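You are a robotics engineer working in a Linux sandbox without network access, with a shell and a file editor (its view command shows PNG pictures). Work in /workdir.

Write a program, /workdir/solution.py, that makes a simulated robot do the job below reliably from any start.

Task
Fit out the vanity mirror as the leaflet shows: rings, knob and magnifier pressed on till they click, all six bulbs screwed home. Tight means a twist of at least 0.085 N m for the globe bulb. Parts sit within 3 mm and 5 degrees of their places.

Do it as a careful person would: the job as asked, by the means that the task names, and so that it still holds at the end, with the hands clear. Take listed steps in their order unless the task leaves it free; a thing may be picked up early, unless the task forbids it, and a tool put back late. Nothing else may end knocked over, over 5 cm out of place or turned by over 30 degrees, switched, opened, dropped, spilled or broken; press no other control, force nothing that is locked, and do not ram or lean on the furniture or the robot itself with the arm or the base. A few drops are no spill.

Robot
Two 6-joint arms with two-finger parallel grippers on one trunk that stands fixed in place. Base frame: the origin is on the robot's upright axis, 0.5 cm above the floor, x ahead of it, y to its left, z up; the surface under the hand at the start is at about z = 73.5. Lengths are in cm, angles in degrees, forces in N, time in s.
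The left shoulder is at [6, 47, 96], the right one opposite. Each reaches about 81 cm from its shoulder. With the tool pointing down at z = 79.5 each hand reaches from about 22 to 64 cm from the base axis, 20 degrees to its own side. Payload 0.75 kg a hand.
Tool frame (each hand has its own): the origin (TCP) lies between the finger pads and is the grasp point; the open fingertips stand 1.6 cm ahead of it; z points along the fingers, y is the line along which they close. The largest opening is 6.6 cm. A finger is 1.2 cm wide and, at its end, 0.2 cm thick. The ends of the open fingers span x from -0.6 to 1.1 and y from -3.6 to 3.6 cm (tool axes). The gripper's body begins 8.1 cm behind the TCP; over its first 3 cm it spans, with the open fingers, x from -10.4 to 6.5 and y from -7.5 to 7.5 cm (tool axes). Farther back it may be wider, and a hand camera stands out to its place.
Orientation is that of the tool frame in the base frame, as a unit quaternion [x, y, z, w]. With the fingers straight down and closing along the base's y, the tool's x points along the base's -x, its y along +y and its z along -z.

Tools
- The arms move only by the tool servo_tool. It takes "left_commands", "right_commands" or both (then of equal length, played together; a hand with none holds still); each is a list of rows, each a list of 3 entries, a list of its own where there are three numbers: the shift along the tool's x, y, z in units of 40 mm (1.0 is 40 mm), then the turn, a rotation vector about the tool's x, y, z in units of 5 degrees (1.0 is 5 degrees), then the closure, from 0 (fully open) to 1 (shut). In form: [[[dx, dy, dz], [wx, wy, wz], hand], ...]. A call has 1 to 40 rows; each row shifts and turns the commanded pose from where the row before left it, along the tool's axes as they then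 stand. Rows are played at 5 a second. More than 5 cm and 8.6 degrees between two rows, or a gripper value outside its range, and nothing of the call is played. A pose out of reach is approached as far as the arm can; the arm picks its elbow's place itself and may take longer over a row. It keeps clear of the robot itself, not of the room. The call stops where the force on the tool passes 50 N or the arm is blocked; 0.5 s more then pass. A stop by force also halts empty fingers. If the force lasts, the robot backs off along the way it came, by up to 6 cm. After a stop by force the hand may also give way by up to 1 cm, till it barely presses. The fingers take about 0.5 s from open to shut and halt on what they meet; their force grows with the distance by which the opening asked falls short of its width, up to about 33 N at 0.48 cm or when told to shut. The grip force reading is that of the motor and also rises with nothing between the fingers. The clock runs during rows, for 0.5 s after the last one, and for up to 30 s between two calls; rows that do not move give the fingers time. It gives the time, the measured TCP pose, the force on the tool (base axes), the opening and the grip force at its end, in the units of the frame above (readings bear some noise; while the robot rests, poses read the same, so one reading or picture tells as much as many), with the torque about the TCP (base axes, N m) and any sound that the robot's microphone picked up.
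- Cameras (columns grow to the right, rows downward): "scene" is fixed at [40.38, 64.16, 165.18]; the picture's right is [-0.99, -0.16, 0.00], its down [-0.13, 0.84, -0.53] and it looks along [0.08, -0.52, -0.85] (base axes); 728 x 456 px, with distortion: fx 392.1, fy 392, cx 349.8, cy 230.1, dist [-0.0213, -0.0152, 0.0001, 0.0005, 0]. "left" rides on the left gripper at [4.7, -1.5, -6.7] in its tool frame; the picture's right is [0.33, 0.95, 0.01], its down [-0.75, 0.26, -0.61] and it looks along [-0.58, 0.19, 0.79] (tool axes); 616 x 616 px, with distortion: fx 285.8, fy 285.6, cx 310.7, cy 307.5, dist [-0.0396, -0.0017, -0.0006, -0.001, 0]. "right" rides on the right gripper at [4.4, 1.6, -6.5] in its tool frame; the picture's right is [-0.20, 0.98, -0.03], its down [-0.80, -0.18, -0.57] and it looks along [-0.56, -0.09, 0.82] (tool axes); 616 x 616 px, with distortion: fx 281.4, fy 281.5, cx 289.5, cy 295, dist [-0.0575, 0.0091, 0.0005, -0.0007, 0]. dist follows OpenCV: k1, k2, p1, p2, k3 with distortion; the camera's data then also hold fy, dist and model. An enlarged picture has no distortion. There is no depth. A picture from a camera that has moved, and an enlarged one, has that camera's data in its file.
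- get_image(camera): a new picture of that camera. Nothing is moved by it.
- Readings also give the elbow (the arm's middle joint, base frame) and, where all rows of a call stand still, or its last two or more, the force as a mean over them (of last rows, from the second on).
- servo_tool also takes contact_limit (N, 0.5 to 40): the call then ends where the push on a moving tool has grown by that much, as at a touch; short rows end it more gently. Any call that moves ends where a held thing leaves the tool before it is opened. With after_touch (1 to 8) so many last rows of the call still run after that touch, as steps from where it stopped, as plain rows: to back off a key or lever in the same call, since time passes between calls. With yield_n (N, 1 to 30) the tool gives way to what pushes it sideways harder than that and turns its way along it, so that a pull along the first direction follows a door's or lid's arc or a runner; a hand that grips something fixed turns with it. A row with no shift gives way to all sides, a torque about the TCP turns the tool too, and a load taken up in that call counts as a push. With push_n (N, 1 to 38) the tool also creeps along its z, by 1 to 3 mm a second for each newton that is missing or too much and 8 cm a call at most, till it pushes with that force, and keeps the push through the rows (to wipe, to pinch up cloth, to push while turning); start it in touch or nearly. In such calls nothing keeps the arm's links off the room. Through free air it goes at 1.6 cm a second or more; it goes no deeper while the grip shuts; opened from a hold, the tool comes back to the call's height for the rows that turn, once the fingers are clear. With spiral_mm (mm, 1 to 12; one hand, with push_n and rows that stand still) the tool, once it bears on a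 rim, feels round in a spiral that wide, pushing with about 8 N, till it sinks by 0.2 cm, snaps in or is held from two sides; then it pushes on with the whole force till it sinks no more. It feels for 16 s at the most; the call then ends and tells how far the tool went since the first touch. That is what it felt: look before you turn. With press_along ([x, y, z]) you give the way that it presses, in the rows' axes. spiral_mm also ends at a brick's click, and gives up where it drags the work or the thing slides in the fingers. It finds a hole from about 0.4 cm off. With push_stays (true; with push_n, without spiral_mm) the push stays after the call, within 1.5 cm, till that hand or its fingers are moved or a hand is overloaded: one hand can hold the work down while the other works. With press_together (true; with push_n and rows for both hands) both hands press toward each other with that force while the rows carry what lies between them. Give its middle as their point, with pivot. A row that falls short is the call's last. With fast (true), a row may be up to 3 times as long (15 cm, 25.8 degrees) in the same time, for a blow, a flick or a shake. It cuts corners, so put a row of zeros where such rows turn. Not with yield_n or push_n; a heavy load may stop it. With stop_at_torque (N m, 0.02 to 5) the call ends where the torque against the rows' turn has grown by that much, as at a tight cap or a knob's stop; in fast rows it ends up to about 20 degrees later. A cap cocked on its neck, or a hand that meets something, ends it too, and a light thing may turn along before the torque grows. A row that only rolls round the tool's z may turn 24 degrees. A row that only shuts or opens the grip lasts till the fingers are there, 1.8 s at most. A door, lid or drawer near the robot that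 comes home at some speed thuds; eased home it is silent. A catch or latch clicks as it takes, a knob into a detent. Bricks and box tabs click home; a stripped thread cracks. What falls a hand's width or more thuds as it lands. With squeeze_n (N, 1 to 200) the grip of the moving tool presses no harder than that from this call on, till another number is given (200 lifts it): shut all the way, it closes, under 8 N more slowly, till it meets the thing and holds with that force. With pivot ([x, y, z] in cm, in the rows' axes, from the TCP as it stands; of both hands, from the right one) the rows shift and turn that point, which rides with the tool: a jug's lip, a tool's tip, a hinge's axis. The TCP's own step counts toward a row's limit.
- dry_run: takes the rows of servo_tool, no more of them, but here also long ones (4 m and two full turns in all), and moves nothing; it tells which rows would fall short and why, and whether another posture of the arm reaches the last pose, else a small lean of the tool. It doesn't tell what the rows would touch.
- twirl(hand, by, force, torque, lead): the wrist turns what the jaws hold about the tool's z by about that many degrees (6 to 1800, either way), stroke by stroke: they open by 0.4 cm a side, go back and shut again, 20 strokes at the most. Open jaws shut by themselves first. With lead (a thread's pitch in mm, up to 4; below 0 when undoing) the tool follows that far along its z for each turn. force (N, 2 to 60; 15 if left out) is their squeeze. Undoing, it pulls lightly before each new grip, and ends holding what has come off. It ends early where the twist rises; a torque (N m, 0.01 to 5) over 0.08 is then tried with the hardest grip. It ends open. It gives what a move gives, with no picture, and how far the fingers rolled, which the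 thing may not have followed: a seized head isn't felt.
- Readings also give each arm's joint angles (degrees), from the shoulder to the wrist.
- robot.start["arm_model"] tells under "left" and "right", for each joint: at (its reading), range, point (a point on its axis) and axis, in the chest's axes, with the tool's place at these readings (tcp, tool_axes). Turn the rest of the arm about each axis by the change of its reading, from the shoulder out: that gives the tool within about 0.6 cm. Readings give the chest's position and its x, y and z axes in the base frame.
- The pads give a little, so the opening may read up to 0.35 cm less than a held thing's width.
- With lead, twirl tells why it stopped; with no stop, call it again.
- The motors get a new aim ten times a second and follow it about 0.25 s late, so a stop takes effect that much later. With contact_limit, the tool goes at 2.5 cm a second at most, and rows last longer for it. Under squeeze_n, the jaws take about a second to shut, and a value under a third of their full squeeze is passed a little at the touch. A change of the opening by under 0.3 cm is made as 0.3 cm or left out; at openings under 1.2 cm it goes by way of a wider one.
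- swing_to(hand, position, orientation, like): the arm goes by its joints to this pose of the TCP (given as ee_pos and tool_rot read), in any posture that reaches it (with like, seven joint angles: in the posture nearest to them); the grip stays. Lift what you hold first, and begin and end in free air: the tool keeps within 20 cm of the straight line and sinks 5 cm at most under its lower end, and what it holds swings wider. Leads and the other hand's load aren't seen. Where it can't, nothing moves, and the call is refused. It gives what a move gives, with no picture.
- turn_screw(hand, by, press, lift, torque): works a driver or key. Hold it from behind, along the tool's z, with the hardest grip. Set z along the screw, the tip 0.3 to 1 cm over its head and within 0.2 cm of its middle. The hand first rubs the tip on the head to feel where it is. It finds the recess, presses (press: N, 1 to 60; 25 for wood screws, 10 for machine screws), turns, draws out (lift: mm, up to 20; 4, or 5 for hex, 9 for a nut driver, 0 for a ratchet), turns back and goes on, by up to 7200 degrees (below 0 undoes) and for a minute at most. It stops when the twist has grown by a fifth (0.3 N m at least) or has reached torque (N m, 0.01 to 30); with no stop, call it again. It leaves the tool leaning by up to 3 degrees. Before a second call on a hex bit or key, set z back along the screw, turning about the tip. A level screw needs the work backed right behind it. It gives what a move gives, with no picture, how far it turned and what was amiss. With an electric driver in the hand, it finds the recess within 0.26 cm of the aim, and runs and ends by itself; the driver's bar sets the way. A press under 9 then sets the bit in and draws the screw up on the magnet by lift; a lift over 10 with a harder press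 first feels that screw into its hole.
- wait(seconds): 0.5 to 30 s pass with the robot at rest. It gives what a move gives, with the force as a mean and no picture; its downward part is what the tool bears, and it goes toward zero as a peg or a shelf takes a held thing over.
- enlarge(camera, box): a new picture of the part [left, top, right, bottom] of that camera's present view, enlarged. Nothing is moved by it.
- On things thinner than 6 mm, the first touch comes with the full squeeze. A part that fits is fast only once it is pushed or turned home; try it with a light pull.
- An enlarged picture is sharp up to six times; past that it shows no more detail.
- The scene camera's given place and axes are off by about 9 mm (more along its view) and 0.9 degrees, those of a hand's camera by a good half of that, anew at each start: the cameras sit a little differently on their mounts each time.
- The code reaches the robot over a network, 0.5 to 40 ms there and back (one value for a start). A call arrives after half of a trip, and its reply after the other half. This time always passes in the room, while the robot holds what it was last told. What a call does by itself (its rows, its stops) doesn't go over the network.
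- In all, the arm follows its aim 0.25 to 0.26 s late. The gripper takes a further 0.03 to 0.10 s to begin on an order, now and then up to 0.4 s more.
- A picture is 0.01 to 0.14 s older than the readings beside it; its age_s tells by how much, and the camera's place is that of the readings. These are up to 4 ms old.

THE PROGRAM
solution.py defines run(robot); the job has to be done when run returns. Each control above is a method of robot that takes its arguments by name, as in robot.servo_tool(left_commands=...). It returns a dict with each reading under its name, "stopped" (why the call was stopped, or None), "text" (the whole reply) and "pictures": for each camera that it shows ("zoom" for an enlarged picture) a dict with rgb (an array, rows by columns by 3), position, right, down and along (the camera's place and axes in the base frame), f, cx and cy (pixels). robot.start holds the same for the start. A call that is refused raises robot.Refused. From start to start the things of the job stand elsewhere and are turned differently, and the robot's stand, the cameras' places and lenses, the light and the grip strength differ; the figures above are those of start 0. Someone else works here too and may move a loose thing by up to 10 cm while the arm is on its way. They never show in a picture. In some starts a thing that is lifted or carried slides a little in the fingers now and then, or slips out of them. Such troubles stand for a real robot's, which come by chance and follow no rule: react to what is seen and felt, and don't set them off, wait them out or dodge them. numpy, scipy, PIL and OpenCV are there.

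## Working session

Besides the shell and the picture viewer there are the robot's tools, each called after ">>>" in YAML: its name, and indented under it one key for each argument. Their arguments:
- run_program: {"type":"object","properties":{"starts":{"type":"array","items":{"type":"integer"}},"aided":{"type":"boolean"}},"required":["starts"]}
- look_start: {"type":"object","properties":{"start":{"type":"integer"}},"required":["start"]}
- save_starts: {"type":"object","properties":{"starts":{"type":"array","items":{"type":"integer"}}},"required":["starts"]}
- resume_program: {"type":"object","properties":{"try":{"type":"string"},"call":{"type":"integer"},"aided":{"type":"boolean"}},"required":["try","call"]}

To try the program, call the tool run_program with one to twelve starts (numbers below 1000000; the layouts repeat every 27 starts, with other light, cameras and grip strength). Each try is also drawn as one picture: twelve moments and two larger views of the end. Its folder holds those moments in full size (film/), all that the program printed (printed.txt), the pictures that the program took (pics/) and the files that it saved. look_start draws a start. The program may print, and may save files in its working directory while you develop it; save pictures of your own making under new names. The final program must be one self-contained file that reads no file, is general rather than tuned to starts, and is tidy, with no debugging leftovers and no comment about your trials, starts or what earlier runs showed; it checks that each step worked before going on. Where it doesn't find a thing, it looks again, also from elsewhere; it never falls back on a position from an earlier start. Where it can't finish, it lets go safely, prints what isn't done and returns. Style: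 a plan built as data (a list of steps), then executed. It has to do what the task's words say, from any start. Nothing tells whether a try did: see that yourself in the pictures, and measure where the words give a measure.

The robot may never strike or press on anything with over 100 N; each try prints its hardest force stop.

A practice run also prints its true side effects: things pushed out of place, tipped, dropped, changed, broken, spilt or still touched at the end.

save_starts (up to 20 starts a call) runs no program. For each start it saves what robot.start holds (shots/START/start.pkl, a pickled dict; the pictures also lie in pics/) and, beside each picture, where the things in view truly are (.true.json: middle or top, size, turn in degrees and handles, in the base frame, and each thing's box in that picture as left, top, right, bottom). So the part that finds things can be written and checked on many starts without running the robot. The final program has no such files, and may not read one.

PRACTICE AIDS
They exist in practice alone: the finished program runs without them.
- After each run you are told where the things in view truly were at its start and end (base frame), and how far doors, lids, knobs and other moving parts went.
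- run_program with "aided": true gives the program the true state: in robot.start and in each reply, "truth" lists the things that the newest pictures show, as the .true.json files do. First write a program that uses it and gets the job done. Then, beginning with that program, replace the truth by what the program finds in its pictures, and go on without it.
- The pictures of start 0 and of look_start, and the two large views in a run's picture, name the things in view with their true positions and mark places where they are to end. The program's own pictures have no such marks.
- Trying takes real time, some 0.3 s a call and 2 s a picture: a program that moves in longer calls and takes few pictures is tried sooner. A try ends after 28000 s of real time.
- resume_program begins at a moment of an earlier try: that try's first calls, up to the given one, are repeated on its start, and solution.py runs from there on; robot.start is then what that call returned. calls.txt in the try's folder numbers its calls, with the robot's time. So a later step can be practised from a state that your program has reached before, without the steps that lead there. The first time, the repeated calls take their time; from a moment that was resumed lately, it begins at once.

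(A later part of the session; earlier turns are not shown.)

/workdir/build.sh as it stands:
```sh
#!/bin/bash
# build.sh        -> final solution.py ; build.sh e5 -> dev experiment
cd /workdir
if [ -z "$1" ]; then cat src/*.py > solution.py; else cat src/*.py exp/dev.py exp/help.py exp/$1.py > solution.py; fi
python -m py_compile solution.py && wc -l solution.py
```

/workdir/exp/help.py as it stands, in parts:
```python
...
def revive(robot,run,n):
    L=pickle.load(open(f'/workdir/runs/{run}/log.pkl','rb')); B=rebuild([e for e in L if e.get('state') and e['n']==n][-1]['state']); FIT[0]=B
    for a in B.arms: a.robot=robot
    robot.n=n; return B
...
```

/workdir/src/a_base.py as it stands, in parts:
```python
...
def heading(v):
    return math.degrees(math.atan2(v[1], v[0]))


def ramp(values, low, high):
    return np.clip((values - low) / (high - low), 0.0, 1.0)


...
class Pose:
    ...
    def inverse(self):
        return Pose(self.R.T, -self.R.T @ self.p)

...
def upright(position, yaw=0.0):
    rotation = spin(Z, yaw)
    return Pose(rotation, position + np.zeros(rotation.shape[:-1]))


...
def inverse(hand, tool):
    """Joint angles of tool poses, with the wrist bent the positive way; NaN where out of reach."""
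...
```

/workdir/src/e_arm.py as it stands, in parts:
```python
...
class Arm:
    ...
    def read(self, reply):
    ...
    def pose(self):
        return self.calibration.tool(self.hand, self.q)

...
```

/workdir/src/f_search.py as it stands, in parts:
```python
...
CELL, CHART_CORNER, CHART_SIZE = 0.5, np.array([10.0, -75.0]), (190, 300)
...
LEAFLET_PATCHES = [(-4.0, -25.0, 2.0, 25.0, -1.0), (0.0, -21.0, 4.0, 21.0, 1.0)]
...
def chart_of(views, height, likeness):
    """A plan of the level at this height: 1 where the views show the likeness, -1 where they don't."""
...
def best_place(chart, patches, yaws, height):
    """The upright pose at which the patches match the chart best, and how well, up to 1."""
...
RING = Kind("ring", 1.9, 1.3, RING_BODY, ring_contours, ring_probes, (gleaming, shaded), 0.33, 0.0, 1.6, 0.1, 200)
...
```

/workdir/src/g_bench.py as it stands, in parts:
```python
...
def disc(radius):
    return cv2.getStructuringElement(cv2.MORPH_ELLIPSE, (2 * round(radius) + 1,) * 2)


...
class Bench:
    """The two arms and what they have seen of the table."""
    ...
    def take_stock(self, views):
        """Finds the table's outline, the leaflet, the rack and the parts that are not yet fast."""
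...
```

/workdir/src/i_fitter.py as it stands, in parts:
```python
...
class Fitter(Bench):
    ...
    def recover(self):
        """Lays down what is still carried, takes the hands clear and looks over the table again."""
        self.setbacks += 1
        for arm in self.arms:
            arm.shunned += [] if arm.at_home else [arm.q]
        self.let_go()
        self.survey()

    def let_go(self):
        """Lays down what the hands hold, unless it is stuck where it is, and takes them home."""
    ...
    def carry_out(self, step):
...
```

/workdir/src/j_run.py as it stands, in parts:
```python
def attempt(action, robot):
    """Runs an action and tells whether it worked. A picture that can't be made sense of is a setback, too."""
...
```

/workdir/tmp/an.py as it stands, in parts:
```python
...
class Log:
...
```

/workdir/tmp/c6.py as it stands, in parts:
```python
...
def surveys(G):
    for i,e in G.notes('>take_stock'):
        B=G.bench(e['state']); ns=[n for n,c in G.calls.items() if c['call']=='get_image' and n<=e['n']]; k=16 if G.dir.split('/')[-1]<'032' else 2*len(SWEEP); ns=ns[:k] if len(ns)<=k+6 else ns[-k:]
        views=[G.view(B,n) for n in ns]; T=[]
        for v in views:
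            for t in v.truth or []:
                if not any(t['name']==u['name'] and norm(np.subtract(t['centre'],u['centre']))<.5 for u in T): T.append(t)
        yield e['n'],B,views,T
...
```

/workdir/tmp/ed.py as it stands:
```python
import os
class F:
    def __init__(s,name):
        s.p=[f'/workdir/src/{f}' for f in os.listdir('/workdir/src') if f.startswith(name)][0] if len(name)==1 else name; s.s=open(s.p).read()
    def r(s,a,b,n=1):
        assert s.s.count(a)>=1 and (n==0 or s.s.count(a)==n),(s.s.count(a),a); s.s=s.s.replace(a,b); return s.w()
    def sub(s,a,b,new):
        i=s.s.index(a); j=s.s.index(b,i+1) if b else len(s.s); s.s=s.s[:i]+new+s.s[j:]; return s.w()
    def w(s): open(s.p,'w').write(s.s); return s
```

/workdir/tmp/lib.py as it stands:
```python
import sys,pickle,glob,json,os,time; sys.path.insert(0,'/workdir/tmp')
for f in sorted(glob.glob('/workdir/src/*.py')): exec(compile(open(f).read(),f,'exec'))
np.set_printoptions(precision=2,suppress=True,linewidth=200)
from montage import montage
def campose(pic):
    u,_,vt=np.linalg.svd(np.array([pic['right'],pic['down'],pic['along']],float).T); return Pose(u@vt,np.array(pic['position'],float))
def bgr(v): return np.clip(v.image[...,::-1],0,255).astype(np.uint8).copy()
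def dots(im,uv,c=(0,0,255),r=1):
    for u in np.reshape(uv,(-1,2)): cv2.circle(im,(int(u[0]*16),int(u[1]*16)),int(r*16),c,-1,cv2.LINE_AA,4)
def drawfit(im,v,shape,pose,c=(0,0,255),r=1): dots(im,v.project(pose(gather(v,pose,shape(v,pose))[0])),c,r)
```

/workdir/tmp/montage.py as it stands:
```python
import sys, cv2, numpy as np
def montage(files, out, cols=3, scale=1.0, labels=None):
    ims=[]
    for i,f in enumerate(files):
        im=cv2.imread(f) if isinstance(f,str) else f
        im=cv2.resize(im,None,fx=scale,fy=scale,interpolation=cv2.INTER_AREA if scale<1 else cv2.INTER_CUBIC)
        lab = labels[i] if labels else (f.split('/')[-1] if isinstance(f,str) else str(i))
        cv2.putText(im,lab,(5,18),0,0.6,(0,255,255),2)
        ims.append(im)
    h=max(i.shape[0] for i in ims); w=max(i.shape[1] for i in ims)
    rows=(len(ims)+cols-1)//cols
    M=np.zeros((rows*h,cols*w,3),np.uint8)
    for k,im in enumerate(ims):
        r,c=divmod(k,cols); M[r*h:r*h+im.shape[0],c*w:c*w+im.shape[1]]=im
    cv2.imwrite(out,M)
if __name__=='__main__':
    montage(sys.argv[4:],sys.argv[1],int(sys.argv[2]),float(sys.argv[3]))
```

View /workdir/runs/058_start417/film.png

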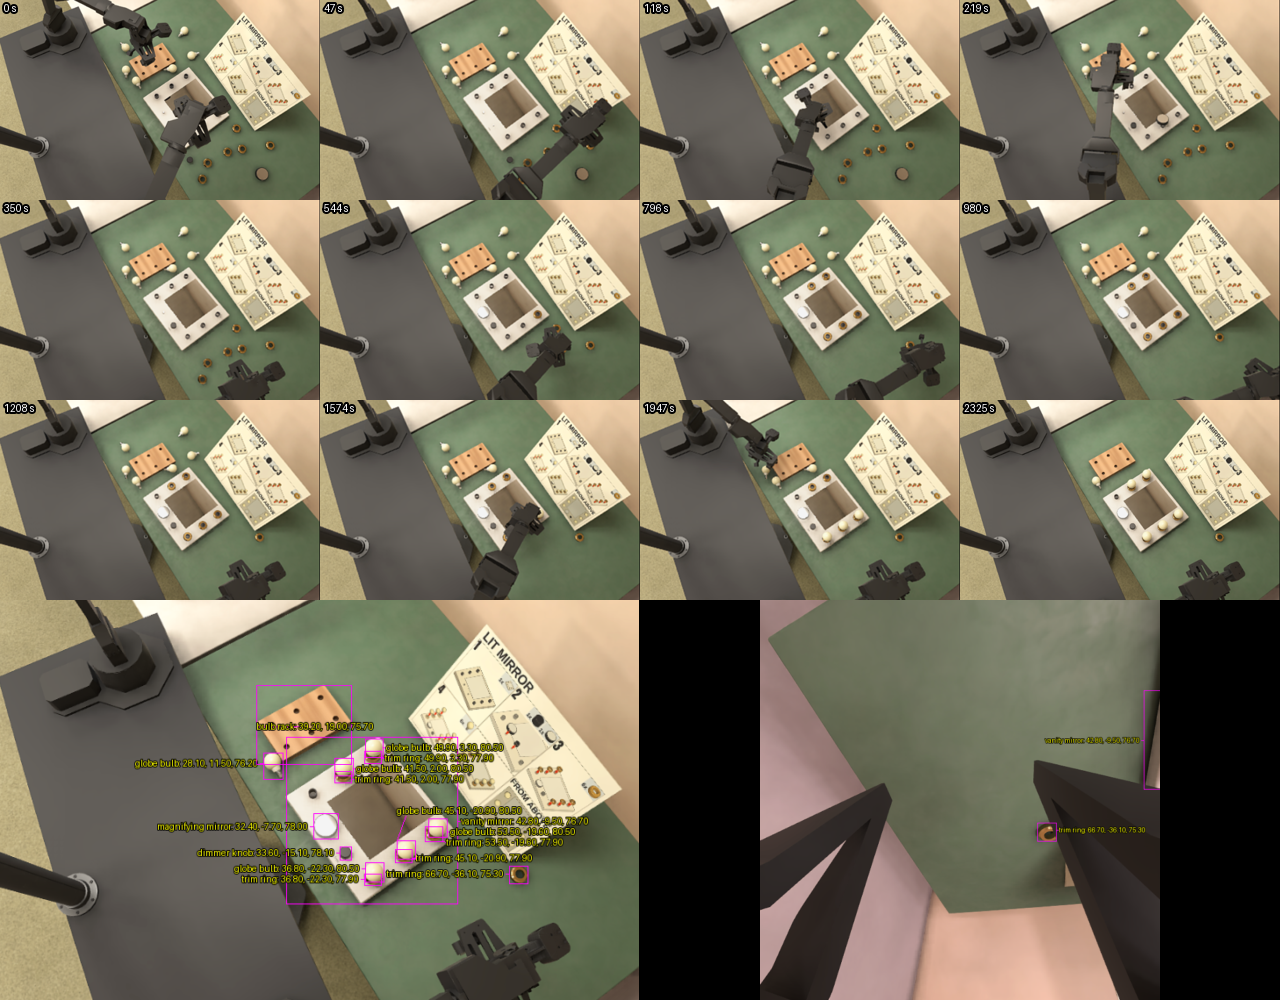

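```bash
cd /workdir && sed -n 50,175p src/i_fitter.py; cat tmp/c6.py tmp/off.py
```

```text
        _, start, path = min(ways, key=lambda way: way[0])
        if norm(start.p - arm.pose.p) > 0.3:
            arm.glide(start, 2.5)
        arm.move(path + path[-1:])
        arm.jump(arm.command)
        arm.glide(goal, 2.0)

    def go_home(self, arm):
        if not arm.at_home:
            self.travel(arm, self.calibration.tool(arm.hand, HOME))

    def make_way_for(self, arm):
        self.go_home(next(other for other in self.arms if other is not arm))

    def come_over(self, arm, goal):
        """Comes to well above a pose on the mirror, and looks at the mirror from where the camera overlooks it."""
        back = -unit(flat(goal.R[:, 2])) * min(10.0 * math.tan(math.radians(max(lean_of(goal) - 15.0, 0.0))), 7.0)
        lookouts = [arm.raised(goal.shifted(share * back), 5.0) for share in (1.0, 0.5, 0.0)]
        self.make_way_for(arm)
        self.travel(arm, min(lookouts, key=lambda pose: np.isinf(arm.strain(pose)) or pose.p[2] < lookouts[-1].p[2] - 0.5))
        view = self.sight_mirror(arm)
        if norm(flat(arm.pose.p - goal.p)) > 1.0:
            arm.glide(arm.raised(goal, 4.0), 2.5)
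        return view

    def sight_mirror(self, arm, insisting=True):
        """Looks at the mirror from where the arm stands and measures what it carries."""
        view = arm.look()
        found = self.follow_mirror(view, arm.carried())
        if arm.load:
            self.measure_load(arm, view)
        if insisting and not found and self.blindness(arm, arm.pose) < 1.0:
            raise Trouble("the mirror is not where it was")
        return view

    # ------------------------------------------------------------ picking up and laying down

    def locate(self, arm, part):
        """The pose of a loose part, seen from just above it. Where it was missed before and the look over the
        table has found it again, a faint outline will do."""
        view, kind = arm.look(), part.kind
        if self.faces_mirror(view):
            self.follow_mirror(view)
        view.place()
        shape = globe_contours if kind is BULB else kind.contours
        confirmed = self.misses_at(kind, part.pose.p) > 0
        start = best_shift(view, shape, part.pose, [X, Y], 0.5 if confirmed else 2.0)
        start = best_shift(view, shape, start, [X, Y], 0.4)
        fit = fit_pose(view, shape, start, spread(0.4, 0.4, 0.3 if kind is BULB else 0.08, [0.3] * 3), (8, 6, 4, 3, 2))
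        clear = fit.support > 0.45 and contrast(view, shape, fit.pose, np.zeros((1, 3)))[0] > kind.distinctness + 0.05
        mounted = any(norm(flat(other.pose.p - fit.pose.p)) < 1.5 for other in self.mounted() if other.kind is kind)
        if mounted or not clear and not confirmed:
            self.missed.append(copy.copy(part))
            raise Trouble(f"the {kind.name} is no longer where it was")
        if kind is not BULB:
            return upright([*fit.pose.p[:2], max(fit.pose.p[2], self.support_under(fit.pose.p) - 0.2)])
        pose = self.lie_of_bulb([view], fit.pose.p, part.pose)
        return fit_pose(view, bulb_contours, pose, spread([0.1] * 3, [5.0] * 3), (10, 8, 6, 4, 3)).pose

    def pick(self, move, leniency):
        """Lifts the part and tells whether it did; it doesn't if the part lies too differently for this hold."""
        arm, part, kind = move.arm, move.part, move.part.kind
        before, grasp = part.pose, part.pose @ move.hold
        self.make_way_for(arm)
        arm.grip(FULL_OPENING)
        self.travel(arm, hovering(grasp))
        part.pose = self.locate(arm, part)
        grasp = Pose(turn_between(before.R[:, 2], part.pose.R[:, 2]) @ before.R, part.pose.p) @ move.hold
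        change = max(norm(part.pose.p - before.p) / 0.7, angle_between(part.pose.R[:, 2], before.R[:, 2]) / 12.0)
        usable = np.isfinite(efforts(arm, grasp[None], kind.opening, self.terrain(without=part))[0])
        if change > leniency + (1.0 if usable else 0.25):
            return False
        arm.grip(kind.opening)
        arm.settle(grasp)
        arm.grip(0.0, kind.squeeze)
        if not kind.fills(arm.opening):
            self.give_up_on(arm, part)
        self.loose.remove(part)
        held = arm.pose.inverse() @ part.pose
        arm.load = Part(kind, Pose(held.R, held.p * [1.0, 0.0, 1.0]))
        arm.rise(6.0)
        self.measure_load(arm, arm.look())
        return True

    def draw_near(self, step):
        """Nips a part that lies too far off for a grip, and drags it over the table toward the arm."""
        for _ in range(2):
            move = Router(self, step).best_nip()
            arm, part = move.arm, move.part
            self.make_way_for(arm)
            arm.grip(FULL_OPENING)
            self.travel(arm, hovering(part.pose @ move.hold))
            part.pose = self.locate(arm, part)
        kind, nip, way = part.kind, part.pose @ move.hold, DRAG * unit(flat(shoulder(arm.hand) - part.pose.p))
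        arm.grip(kind.opening)
        arm.settle(nip)
        arm.grip(0.0, 8)
        if arm.opening < kind.radius:
            self.give_up_on(arm, part)
        arm.follow(arm.line(nip.shifted(way), 0.5), free=False)
        part.pose = part.pose.shifted(way)
        self.release(arm, kind)

    def give_up_on(self, arm, part):
        arm.open_to(part.kind.opening)
        self.missed.append(copy.copy(part))
        raise Trouble(f"the fingers missed the {part.kind.name}")

    def measure_load(self, arm, view):
        """Finds how the part sits in the fingers; it may have slid."""
        kind, expected, tool = arm.load.kind, arm.carried().pose, arm.pose
        if not kind.fills(arm.opening):
            arm.load = None
            raise Trouble(f"the {kind.name} has left the fingers")
        view.place()
        axes = np.kron(np.eye(2), tool.R)
        doubt = axes @ spread(0.15, 0.08, 0.15, [4.0] * 3 if kind is BULB else [0.7, 2.5, 0.7]) @ axes.T
        fit = fit_pose(view, kind.raised_contours, expected, doubt, (8, 5, 3, 2, 2))
        if fit.support < 0.72:
            starts = swivelled(view, arm.load, tool)
            fits = [fit_pose(view, kind.raised_contours, start, 4.0 * doubt, (8, 5, 3, 2, 2)) for start in starts]
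            fit = max([fit] + [other for other in fits if other.support > max(fit.support + 0.12, 0.7)
                               and other.matches > fit.matches], key=lambda other: other.support)
        if fit.support > 0.5:
            arm.load.pose = tool.inverse() @ fit.pose

NOSHOW=1
exec(open('/workdir/tmp/an.py').read())
def verify(B,views,kind,p):
    vs=sorted([v for v in views if look_up(v,p+circle(kind.radius+.5,0,12))[1].mean()>.9],key=lambda v:norm(v.pose.p-p))[:4]; shape=globe_contours if kind is BULB else kind.contours
    if not vs: return 0
    return np.mean([contrast(v,shape,best_shift(v,shape,upright(p),[X,Y],.7,1.),np.zeros((1,3)),1.5)[0] for v in vs])
def report(B,views,T):
    m=[t for t in T if t['name']=='vanity mirror'][0]; D=upright(np.add(m['centre'],[0,0,.5]),m['yaw'])@B.mirror.inverse(); used=set(); E=[];AX=[];bad=[]
    for t in T:
        if t['name'] not in NAMES: continue
        P=truepose(t)
        if any(norm((D@q.pose).p-P.p)<1.5 for q in B.mounted()): continue
        c=[p for p in B.loose if p.kind is NAMES[t['name']]]; p=min(c,key=lambda p:norm((D@p.pose).p-P.p)) if c else None
        e=norm(flat((D@p.pose).p-P.p)) if p else 9
        if e>1.5: bad.append((t['name'],t['centre'])); continue
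        used.add(p); E.append(e)
        if p.kind is BULB: AX.append(round(angle_between((D@p.pose).R[:,2],P.R[:,2])))
    txt=''
    for k,ch in B.evidence.items():
        ps=[p for p in used if p.kind is k]; c=np.unravel_index(ch.argmax(),CHART_SIZE); q=np.r_[CHART[c],B.supports()[c]+k.lying]
        txt+=f" {k.name[0]} {min([p.ev for p in ps] or [0]):.2f}/{min([verify(B,views,k,p.pose.p) for p in ps] or [0]):.2f} vs {ch.max():.2f}/{verify(B,views,k,q):.2f}"
    print(f'err {np.max(E):.2f} axes',*AX,txt,'MISS' if bad else '',*bad,*[('FALSE',p.kind.name,p.pose.p,round(p.ev,2)) for p in B.loose if p not in used])
def surveys(G):
    for i,e in G.notes('>take_stock'):
        B=G.bench(e['state']); ns=[n for n,c in G.calls.items() if c['call']=='get_image' and n<=e['n']]; k=16 if G.dir.split('/')[-1]<'032' else 2*len(SWEEP); ns=ns[:k] if len(ns)<=k+6 else ns[-k:]
        views=[G.view(B,n) for n in ns]; T=[]
        for v in views:
            for t in v.truth or []:
                if not any(t['name']==u['name'] and norm(np.subtract(t['centre'],u['centre']))<.5 for u in T): T.append(t)
        yield e['n'],B,views,T
if __name__=='__main__':
  for a in sys.argv[1:]:
    if a.startswith('018'):
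        ts=Bench.take_stock; SW=SWEEP[:]
        def keep(s,views): s.views=views; ts(s,views)
        Bench.take_stock=keep; rb=Replay(a); B=Bench(rb); B.get_to_know(); print(a[-2:],end=' '); report(B,B.views,rb.T); Bench.take_stock=ts
    else:
        for n,B,views,T in surveys(Log(a)): B.take_stock(views); print(n,end=' '); report(B,views,T)
exec(open('/workdir/tmp/lib.py').read())
NAMES={'trim ring':RING,'dimmer knob':KNOB,'magnifying mirror':MAGNIFIER,'globe bulb':BULB}
class Replay:
    """plays a log back: pictures by order, readings from the last move before each picture"""
    class Refused(Exception): pass
    def __init__(s,run):
        s.L=[e for e in pickle.load(open(f'/workdir/runs/{run}/log.pkl','rb')) if e['call']!='note']; s.start=s.L[0]['r']; s.i=1; s.T=[]
        for e in s.L[:60]:
            for t in e['r'].get('truth') or []:
                if not any(t['name']==u['name'] and norm(np.subtract(t['centre'],u['centre']))<.5 for u in s.T): s.T.append(t)
    def nextpic(s):
        return next(k for k in range(s.i,len(s.L)) if s.L[k]['call'] in('get_image','enlarge'))
    def move(s,**kw):
        try: k=s.nextpic()
        except StopIteration: k=len(s.L)
        return next(e['r'] for e in s.L[k-1::-1] if 'left_ee_pos' in e['r'])
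    servo_tool=swing_to=move
    def get_image(s,**kw):
        k=s.nextpic(); s.i=k+1; return unpack(s.L[k]['r'])
    enlarge=get_image
def unpack(r): return {**r,'pictures':{n:{**v,'rgb':cv2.imdecode(v['rgb'],1) if v['rgb'].ndim<3 else v['rgb']} for n,v in r['pictures'].items()}}
def bulbpose(t):
    R=turn(Z*(t['yaw']-90))@turn(Y*t['tilt']); return Pose(R,np.array(t['centre'])+1.25*R[:,2])
def truepose(t):
    k=NAMES[t['name']]; return bulbpose(t) if k is BULB else upright(np.array(t['centre'])-Z*k.height/2)
```

```bash
cd /workdir && cat > tmp/lf.py <<'E'
NOSHOW=1
src=open('/workdir/tmp/c6.py').read().split("if __name__")[0]; exec(src)
ims=[];labs=[]
old=Bench.find_leaflet
def fl(self,views):
    r=old(self,views)
    chart = -chart_of(views, self.table, greenish) * cv2.erode(self.on_table, disc(3))
    im=cv2.cvtColor(np.uint8(127+127*chart),cv2.COLOR_GRAY2BGR); im=cv2.resize(im,None,fx=2,fy=2,interpolation=cv2.INTER_NEAREST)
    if r:
        c=(r(np.array([[0,-21,0],[0,21,0],[4,21,0],[4,-21,0.]]))[:,:2]-CHART_CORNER)/CELL*2+1
        cv2.polylines(im,[np.int32(c[:,::-1])],True,(0,0,255),1)
    ims.append(im[::-1,::-1].copy()); return r
Bench.find_leaflet=fl
for a in sys.argv[1:]:
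    run,*ns=a.split(':'); G=Log(run)
    for n,B,views,T in surveys(G):
        if ns and str(n) not in ns: continue
        B.take_stock(views); labs.append(f'{run} {n}'); print(run,n,B.leaflet and (B.leaflet.p,heading(B.leaflet.R[:,0])),set(t['name'] for t in T))
        if not ns: break
montage(ims,'tmp/m0.png',2,1,labs)
E
python tmp/lf.py 058_start417:58:577 058_start411 058_start412 058_start413 058_start414
```

```text
058_start417 58 (array([ 65.5 , -13.5 ,  74.64]), 4.0) {'bulb rack', 'magnifying mirror', 'dimmer knob', 'leaflet', 'globe bulb', 'folded pink t-shirt', 'vanity mirror', 'trim ring'}
058_start417 577 (array([ 65.5 , -17.5 ,  74.65]), 4.0) {'bulb rack', 'magnifying mirror', 'dimmer knob', 'leaflet', 'globe bulb', 'folded pink t-shirt', 'vanity mirror', 'trim ring'}
058_start411 58 (array([71.5 , -0.5 , 74.41]), 14.0) {'bulb rack', 'magnifying mirror', 'dimmer knob', 'globe bulb', 'vanity mirror', 'trim ring'}
058_start412 58 (array([72.5 ,  3.  , 74.81]), -2.0) set()
058_start413 58 (array([70. ,  4.5, 74.6]), -8.0) {'bulb rack', 'magnifying mirror', 'dimmer knob', 'globe bulb', 'vanity mirror', 'trim ring'}
058_start414 58 (array([71.  , -9.5 , 74.34]), 10.0) {'bulb rack', 'magnifying mirror', 'dimmer knob', 'globe bulb', 'vanity mirror', 'trim ring'}
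```

View /workdir/tmp/m0.png

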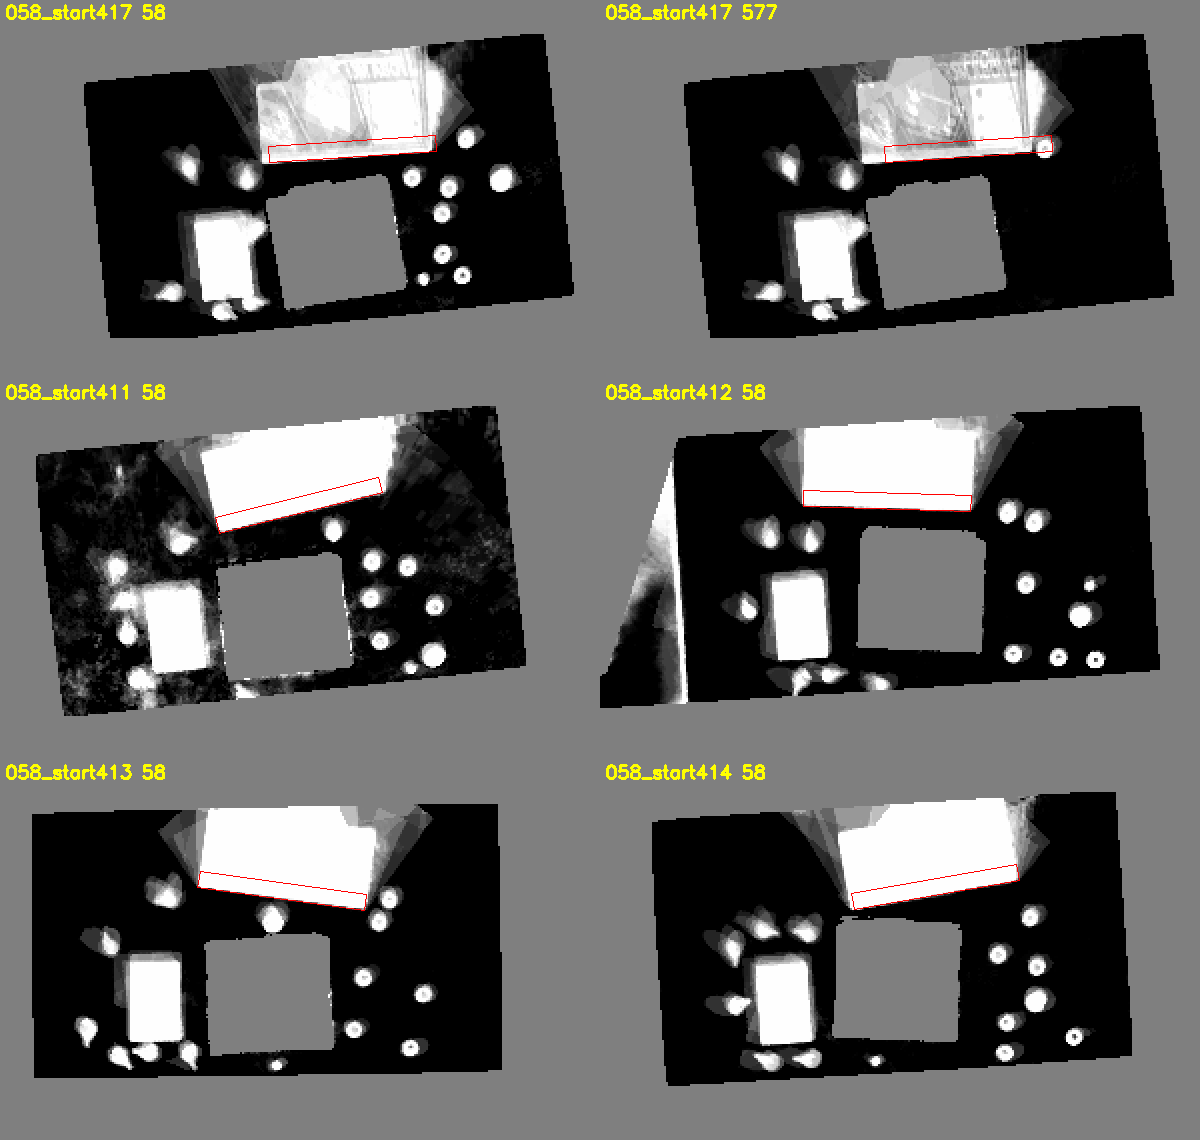

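```bash
cd /workdir && cat > tmp/lf2.py <<'E'
NOSHOW=1
src=open('/workdir/tmp/c6.py').read().split("if __name__")[0]; exec(src)
out=[]
class Stop(Exception): pass
old=Bench.find_leaflet
def fl(self,views):
    old(self,views)
    self.chart = -chart_of(views, self.table, greenish) * cv2.erode(self.on_table, disc(3)); raise Stop
Bench.find_leaflet=fl
for d in sorted(glob.glob('runs/05[78]_*'))+sorted(glob.glob('runs/04[678]_*')):
    if not os.path.exists(d+'/log.pkl'): continue
    G=Log(d); TT=[t for e in G.L if e['call']!='note' for t in e['r'].get('truth') or [] if t['name']=='leaflet']
    for n,B,views,T in surveys(G):
        try: B.take_stock(views)
        except Stop: pass
        out.append((d,n,B.chart.astype(np.float32),B.table,TT[:1])); print(d,n,TT[:1] and {k:TT[0][k] for k in TT[0] if k in('centre','size','yaw')},flush=True)
        if '417' not in d or n>600: break
pickle.dump(out,open('tmp/lf.pkl','wb'))
E
timeout 570 python tmp/lf2.py
```

```text
runs/057_start399 58 {'centre': [80.2, -4.2, 87.0], 'size': [42.0, 19.3, 26.5], 'yaw': -94.0}
runs/057_start400 58 {'centre': [79.6, -7.6, 86.9], 'size': [42.0, 19.3, 26.5], 'yaw': -89.0}
runs/057_start401 58 {'centre': [82.9, 16.1, 86.8], 'size': [42.0, 19.3, 26.5], 'yaw': -92.0}
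runs/057_start402 58 {'centre': [78.8, -5.3, 87.9], 'size': [42.0, 19.3, 26.5], 'yaw': -94.0}
runs/057_start403 58 {'centre': [79.5, 1.0, 86.7], 'size': [42.0, 19.3, 26.5], 'yaw': -90.0}
runs/057_start404 58 {'centre': [76.4, -11.0, 86.8], 'size': [42.0, 19.3, 26.5], 'yaw': -95.0}
runs/057_start405 58 {'centre': [86.3, -2.8, 86.7], 'size': [42.0, 19.3, 26.5], 'yaw': -102.0}
runs/057_start406 58 {'centre': [78.8, 3.7, 87.9], 'size': [42.0, 19.3, 26.5], 'yaw': -92.0}
runs/057_start407 58 {'centre': [75.7, 4.2, 86.6], 'size': [42.0, 19.3, 26.5], 'yaw': -97.0}
runs/057_start409 58 {'centre': [81.7, 8.7, 87.4], 'size': [42.0, 19.3, 26.5], 'yaw': -83.0}
runs/057_start410 58 {'centre': [79.6, 6.4, 88.1], 'size': [42.0, 19.3, 26.5], 'yaw': -82.0}
runs/058_start411 58 {'centre': [80.7, 2.0, 87.7], 'size': [42.0, 19.3, 26.5], 'yaw': -76.0}
runs/058_start412 58 {'centre': [82.1, 3.7, 88.2], 'size': [42.0, 19.3, 26.5], 'yaw': -91.0}
runs/058_start413 58 {'centre': [79.6, 3.2, 88.1], 'size': [42.0, 19.3, 26.5], 'yaw': -98.0}
runs/058_start414 58 {'centre': [79.9, -6.9, 87.7], 'size': [42.0, 19.3, 26.5], 'yaw': -80.0}
runs/058_start417 58 {'centre': [74.4, -10.9, 87.9], 'size': [42.0, 19.3, 26.5], 'yaw': -86.0}
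runs/058_start417 158 {'centre': [74.4, -10.9, 87.9], 'size': [42.0, 19.3, 26.5], 'yaw': -86.0}
runs/058_start417 212 {'centre': [74.4, -10.9, 87.9], 'size': [42.0, 19.3, 26.5], 'yaw': -86.0}
runs/058_start417 279 {'centre': [74.4, -10.9, 87.9], 'size': [42.0, 19.3, 26.5], 'yaw': -86.0}
runs/058_start417 577 {'centre': [74.4, -10.9, 87.9], 'size': [42.0, 19.3, 26.5], 'yaw': -86.0}
runs/058_start417 623 {'centre': [74.4, -10.9, 87.9], 'size': [42.0, 19.3, 26.5], 'yaw': -86.0}
runs/058_start420 58 {'centre': [76.0, 3.8, 86.6], 'size': [42.0, 19.3, 26.5], 'yaw': -97.0}
runs/058_start424 58 {'centre': [82.3, 8.2, 87.8], 'size': [42.0, 19.3, 26.5], 'yaw': -95.0}
runs/058_start426 58 {'centre': [80.2, -4.2, 87.0], 'size': [42.0, 19.3, 26.5], 'yaw': -94.0}
runs/058_start435 58 {'centre': [84.1, -18.8, 87.2], 'size': [42.0, 19.3, 26.5], 'yaw': -87.0}
runs/058_start438 58 {'centre': [80.7, 2.0, 87.7], 'size': [42.0, 19.3, 26.5], 'yaw': -76.0}
runs/058_start440 58 {'centre': [79.6, 3.2, 88.1], 'size': [42.0, 19.3, 26.5], 'yaw': -98.0}
runs/058_start447 58 {'centre': [76.0, 3.8, 86.6], 'size': [42.0, 19.3, 26.5], 'yaw': -97.0}
runs/046_start351 58 {'centre': [86.3, -2.8, 86.7], 'size': [42.0, 19.3, 26.5], 'yaw': -102.0}
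runs/046_start352 58 {'centre': [78.8, 3.7, 87.9], 'size': [42.0, 19.3, 26.5], 'yaw': -92.0}
runs/046_start353 58 {'centre': [75.7, 4.2, 86.6], 'size': [42.0, 19.3, 26.5], 'yaw': -97.0}
runs/046_start354 58 {'centre': [84.1, -18.8, 87.2], 'size': [42.0, 19.3, 26.5], 'yaw': -87.0}
runs/046_start355 58 {'centre': [81.7, 8.7, 87.4], 'size': [42.0, 19.3, 26.5], 'yaw': -83.0}
runs/046_start356 58 {'centre': [79.6, 6.4, 88.1], 'size': [42.0, 19.3, 26.5], 'yaw': -82.0}
runs/046_start357 58 {'centre': [80.7, 2.0, 87.7], 'size': [42.0, 19.3, 26.5], 'yaw': -76.0}
runs/046_start358 58 {'centre': [82.1, 3.7, 88.2], 'size': [42.0, 19.3, 26.5], 'yaw': -91.0}
runs/046_start359 58 {'centre': [79.6, 3.2, 88.1], 'size': [42.0, 19.3, 26.5], 'yaw': -98.0}
runs/046_start360 58 {'centre': [79.9, -6.9, 87.7], 'size': [42.0, 19.3, 26.5], 'yaw': -80.0}
runs/046_start361 58 {'centre': [82.3, 5.0, 87.5], 'size': [42.0, 19.3, 26.5], 'yaw': -95.0}
runs/046_start362 58 {'centre': [83.5, -14.4, 87.0], 'size': [42.0, 19.3, 26.5], 'yaw': -101.0}
runs/047_start363 58 {'centre': [74.4, -10.9, 87.9], 'size': [42.0, 19.3, 26.5], 'yaw': -86.0}
runs/047_start364 58 {'centre': [79.1, -3.2, 88.0], 'size': [42.0, 19.3, 26.5], 'yaw': -99.0}
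runs/047_start365 58 {'centre': [79.7, 5.2, 87.9], 'size': [42.0, 19.3, 26.5], 'yaw': -85.0}
runs/047_start366 58 {'centre': [76.0, 3.8, 86.6], 'size': [42.0, 19.3, 26.5], 'yaw': -97.0}
runs/047_start367 58 {'centre': [77.3, -8.2, 87.3], 'size': [42.0, 19.3, 26.5], 'yaw': -98.0}
runs/047_start368 58 {'centre': [78.0, -6.4, 86.6], 'size': [42.0, 19.3, 26.5], 'yaw': -93.0}
runs/047_start369 58 {'centre': [79.7, 3.6, 86.9], 'size': [42.0, 19.3, 26.5], 'yaw': -91.0}
runs/047_start370 58 {'centre': [82.3, 8.2, 87.8], 'size': [42.0, 19.3, 26.5], 'yaw': -95.0}
runs/047_start371 58 {'centre': [81.4, 2.8, 88.2], 'size': [42.0, 19.3, 26.5], 'yaw': -92.0}
runs/047_start372 58 {'centre': [80.2, -4.2, 87.0], 'size': [42.0, 19.3, 26.5], 'yaw': -94.0}
runs/047_start373 58 {'centre': [79.6, -7.6, 86.9], 'size': [42.0, 19.3, 26.5], 'yaw': -89.0}
runs/047_start374 58 {'centre': [82.9, 16.1, 86.8], 'size': [42.0, 19.3, 26.5], 'yaw': -92.0}
runs/048_start372 58 {'centre': [80.2, -4.2, 87.0], 'size': [42.0, 19.3, 26.5], 'yaw': -94.0}
runs/048_start375 58 {'centre': [78.8, -5.3, 87.9], 'size': [42.0, 19.3, 26.5], 'yaw': -94.0}
runs/048_start376 58 {'centre': [79.5, 1.0, 86.7], 'size': [42.0, 19.3, 26.5], 'yaw': -90.0}
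runs/048_start377 58 {'centre': [76.4, -11.0, 86.8], 'size': [42.0, 19.3, 26.5], 'yaw': -95.0}
runs/048_start378 58 {'centre': [86.3, -2.8, 86.7], 'size': [42.0, 19.3, 26.5], 'yaw': -102.0}
runs/048_start379 58 {'centre': [78.8, 3.7, 87.9], 'size': [42.0, 19.3, 26.5], 'yaw': -92.0}
runs/048_start380 58 {'centre': [75.7, 4.2, 86.6], 'size': [42.0, 19.3, 26.5], 'yaw': -97.0}
runs/048_start381 58 {'centre': [84.1, -18.8, 87.2], 'size': [42.0, 19.3, 26.5], 'yaw': -87.0}
runs/048_start382 58 {'centre': [81.7, 8.7, 87.4], 'size': [42.0, 19.3, 26.5], 'yaw': -83.0}
runs/048_start383 58 {'centre': [79.6, 6.4, 88.1], 'size': [42.0, 19.3, 26.5], 'yaw': -82.0}
runs/048_start384 58 {'centre': [80.7, 2.0, 87.7], 'size': [42.0, 19.3, 26.5], 'yaw': -76.0}
runs/048_start386 58 {'centre': [79.6, 3.2, 88.1], 'size': [42.0, 19.3, 26.5], 'yaw': -98.0}
```

```bash
cd /workdir && cat > tmp/lf3.py <<'E'
exec(open('/workdir/tmp/lib.py').read())
D=pickle.load(open('tmp/lf.pkl','rb'))
for name,P in dict(old=LEAFLET_PATCHES,a=[(-4,-25,8,25,-1),(0,-21,8,21,1)],b=[(-4,-25,12,25,-1),(0,-21,12,21,1)],c=[(-4,-25,10,25,-1),(0,-21,10,21,1)],d=[(-4,-24,6,24,-1),(0,-21,6,21,1)]).items():
  for bias in (0,.5):
    E=[];M=[];S=[]
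    for d,n,chart,table,T in D:
        t=T[0]; true=upright(t['centre'],t['yaw']+90)@upright([-9.65,0,0])
        ch=np.float64(chart) if not bias else np.where(chart==0,0,2*ramp(chart,0,1)-1.)
        p,m=best_place(ch,P,range(-40,41,2),table); e=true.inverse()@p; E.append([*e.p[:2],heading(e.R[:,0])]); M.append(m)
        if '417' in d: S.append(round(e.p[1],1))
    E=np.array(E); print(name,bias,'mean',E.mean(0),'sd',E.std(0),'max',np.abs(E).max(0),'match',round(min(M),2),*S)
E
python tmp/lf3.py
```

```text
old 0 mean [ 0.21 -0.29 -0.13] sd [0.29 1.37 0.84] max [0.83 5.96 2.  ] match 0.61 -2.0 -2.0 -1.9 -1.4 -6.0 -6.0
old 0.5 mean [ 0.3  -0.09 -0.13] sd [0.32 1.08 0.84] max [1.04 5.96 2.  ] match 0.59 -1.5 -1.5 -1.4 -2.0 -0.4 -6.0
a 0 mean [ 0.21 -0.19 -0.13] sd [0.28 0.74 0.8 ] max [0.83 2.03 2.  ] match 0.62 -2.0 -2.0 -2.0 -0.9 -0.4 0.1
a 0.5 mean [ 0.32 -0.16 -0.13] sd [0.32 0.7  0.8 ] max [0.86 1.97 2.  ] match 0.45 -1.0 -1.5 -1.5 -2.0 -1.0 -0.5
b 0 mean [ 0.2  -0.19 -0.13] sd [0.29 0.73 0.8 ] max [0.83 2.03 2.  ] match 0.62 -2.0 -2.0 -2.0 -0.4 -0.4 0.1
b 0.5 mean [ 0.31 -0.16 -0.16] sd [0.32 0.64 0.79] max [0.86 1.47 2.  ] match 0.45 -1.5 -1.5 -1.5 -1.5 -1.5 -0.5
c 0 mean [ 0.21 -0.2  -0.16] sd [0.28 0.74 0.79] max [0.83 2.03 2.  ] match 0.62 -2.0 -2.0 -2.0 -0.9 -0.4 0.1
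c 0.5 mean [ 0.32 -0.12 -0.13] sd [0.32 0.64 0.8 ] max [0.86 1.47 2.  ] match 0.44 -1.0 -1.5 -1.5 -1.5 -1.0 -0.5
d 0 mean [ 0.2  -0.14 -0.16] sd [0.28 0.72 0.79] max [0.83 1.97 2.  ] match 0.65 -1.5 -0.9 -2.0 -0.9 -0.4 0.1
d 0.5 mean [ 0.32 -0.13 -0.19] sd [0.33 0.69 0.79] max [1.04 1.78 2.  ] match 0.5 -1.0 -1.5 -1.5 -1.5 -1.0 0.1
```

```bash
cd /workdir && python - <<'E'
exec(open('/workdir/tmp/ed.py').read())
F('f').r("LEAFLET_PATCHES = [(-4.0, -25.0, 2.0, 25.0, -1.0), (0.0, -21.0, 4.0, 21.0, 1.0)]","LEAFLET_PATCHES = [(-4.0, -24.0, 7.0, 24.0, -1.0), (0.0, -21.0, 7.0, 21.0, 1.0)]")
E
python tmp/lf3.py | head -1; ls -t exp | head -5; cat exp/$(ls -t exp | grep '^e' | head -1); python tmp/an.py 058_start417 500 640 | head -40
```

```text
old 0 mean [ 0.2  -0.15 -0.16] sd [0.28 0.71 0.79] max [0.83 1.97 2.  ] match 0.65 -1.5 -0.9 -2.0 -0.9 0.1 0.1
dev.py
e33.py
e32.py
e31.py
e30.py
def main(robot):
    if robot.start['t']<400: B=revive(robot,'052_start397',58); B.plan=B.make_plan()
    else: B=revive(robot,'038_start332',450)
    step=[s for s in B.plan if not s.done][0]
    print(attempt(lambda:B.carry_out(step),robot)); B.let_go()
502  mirror True 0.91 341 [ 0.02 -0.03  0.    0.09]
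502  load 0.91 121 [-0.01  0.01 -0.   -0.12 -0.31  0.01] w3.53
504  mirror True 0.94 269 [-0.02  0.01  0.   -0.  ]
504  load 0.94 123 [-0.   -0.    0.01 -0.11  0.07 -0.  ] w3.53
507  mirror True 0.97 132 [ 0.02 -0.02  0.   -0.01]
507  load 0.75 99 [-0.   -0.    0.01 -0.16 -0.11 -0.02] w3.53
509   press
513  mirror True 0.89 295 [-0.03  0.07 -0.    0.02]
      519 None snap
521 == ring [-11.6  -8. ] t 786
521 move 3.1 right [ 69.   -41.5   74.63] lean 15  
527 !locate the ring is no longer where it was
527   recover
577  mirror True 0.95 545 [ 0.02 -0.02  0.    0.05]
577  mirror True 0.96 493 [-0.01 -0.02 -0.   -0.04]
577  mirror True 0.95 497 [-0.   -0.   -0.   -0.02]
577  mirror True 0.98 439 [ 0.01 -0.   -0.    0.  ]
577  mirror True 0.92 506 [ 0.  0. -0. -0.]
577  mirror True 0.92 536 [0.   0.01 0.   0.  ]
577  mirror True 0.98 243 [0. 0. 0. 0.]
577 == ring [-11.6  -8. ] t 863
577 !draw_near no ring lies where it can be taken
577   recover
623  mirror True 0.98 501 [-0.01 -0.01 -0.    0.06]
623  mirror True 0.95 479 [ 0.01  0.01  0.   -0.01]
623  mirror True 0.96 581 [-0.    0.01  0.   -0.01]
623  mirror True 0.97 563 [ 0.01  0.   -0.   -0.01]
623  mirror True 0.97 606 [-0.   -0.    0.   -0.01]
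623  mirror True 0.91 413 [-0.    0.01  0.    0.01]
623 == ring [-11.6  -8. ] t 920
623 !draw_near no ring lies where it can be taken
623   recover
```

```bash
cd /workdir && cat > exp/e34.py <<'E'
def main(robot):
    B=revive(robot,'058_start417',527); B.recover()
    step=[s for s in B.plan if not s.done][0]
    for _ in range(3):
        print([(p.kind.name,p.pose.p) for p in B.loose if p.kind is RING],B.leaflet.p)
        if attempt(lambda:B.carry_out(step),robot): print('done'); break
        attempt(B.recover,robot)
    B.let_go()
E
./build.sh e34
```

```text
2234 solution.py
```

>>> resume_program:
  try: "058_start417"
  call: 527
  aided: true

```text
start 417: the program ran to its end; ended at 964 s after 104 calls; force stops 0; side effects: none; picture: runs/059_start417/film.png
truly, at the start (base frame, cm): vanity mirror middle [43.3, -9.2, 76.7], turned -80.0 degrees; trim ring middle [35.1, -40.6, 75.3], turned 120.0 degrees; trim ring middle [50.5, -35.4, 75.3], turned -115.0 degrees; trim ring middle [40.3, -35.6, 75.3], turned 3.0 degrees; trim ring middle [59.5, -28.0, 75.3], turned 178.0 degrees; trim ring middle [69.0, -41.3, 75.3], turned 169.0 degrees; trim ring middle [56.9, -37.1, 75.3], turned 14.0 degrees; globe bulb middle [28.1, 11.5, 76.2], turned -177.0 degrees; globe bulb middle [45.4, 11.4, 76.2], turned 70.0 degrees; globe bulb middle [30.2, 32.9, 76.2], turned 16.0 degrees; globe bulb middle [60.4, 27.3, 76.2], turned 109.0 degrees; globe bulb middle [25.5, 19.1, 76.2], turned 157.0 degrees; globe bulb middle [59.3, 13.3, 76.2], turned -91.0 degrees; dimmer knob middle [34.0, -31.1, 75.5], turned 101.0 degrees; magnifying mirror middle [59.0, -50.0, 75.4], turned -15.0 degrees; bulb rack middle [39.3, 18.9, 75.7],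 turned -84.0 degrees
truly, at the end (base frame, cm): vanity mirror middle [43.1, -9.2, 76.7], turned -79.0 degrees; trim ring middle [49.8, 3.9, 77.9], turned 1.0 degrees; trim ring middle [45.8, -20.5, 77.9], turned -145.0 degrees; trim ring middle [54.1, -18.9, 77.9], turned -86.0 degrees; trim ring middle [41.4, 2.3, 77.9], turned -76.0 degrees; trim ring middle [33.1, 0.7, 77.9], turned 85.0 degrees; trim ring middle [37.4, -22.1, 77.9], turned -154.0 degrees; globe bulb middle [28.1, 11.5, 76.2], turned -177.0 degrees; globe bulb middle [45.4, 11.4, 76.2], turned 70.0 degrees; globe bulb middle [30.2, 32.9, 76.2], turned 16.0 degrees; globe bulb middle [60.4, 27.3, 76.2], turned 109.0 degrees; globe bulb middle [25.5, 19.1, 76.2], turned 157.0 degrees; globe bulb middle [59.3, 13.3, 76.2], turned -91.0 degrees; dimmer knob middle [34.0, -15.0, 78.1], turned 119.0 degrees; magnifying mirror middle [32.6, -7.7, 78.0], turned 113.0 degrees; bulb rack middle [39.3, 18.9, 75.7], turned -84.0 degrees
[('ring', array([ 67.  , -36.5 ,  74.66]))] [ 65.   -11.5   74.66]
done
calls 631 pics 29 t 964 cpu 9
```

```bash
cd /workdir && ./build.sh && cp solution.py bak/solution_ctx11a.py && rm -rf bak/src_ctx11a && cp -r src bak/src_ctx11a && grep -n -i -E "truth|pickle|open\(|DEV|start [0-9]" solution.py; md5sum solution.py
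```

```text
2145 solution.py
389:def spread(*deviations):
390:    return np.diag(np.square(np.concatenate([np.atleast_1d(d) for d in deviations]).astype(float)))
586:    def place_mirror(self, pose, deviations):
590:        self.covariance[slots, slots] = spread(deviations)
1287:        deviation = math.sqrt(doubt[0, 0] + doubt[1, 1])
1289:        start = best_shift(view, shape, expected, [X, Y], np.clip(3.0 * deviation, 0.3, 2.5))
1301:        self.calibration.loosen_mirror(2.0 * max(norm(miss[:2]) - 3.0 * deviation, 0.0),
43bf0f776cc8cc48e7e858f66f6e2a18  solution.py
```

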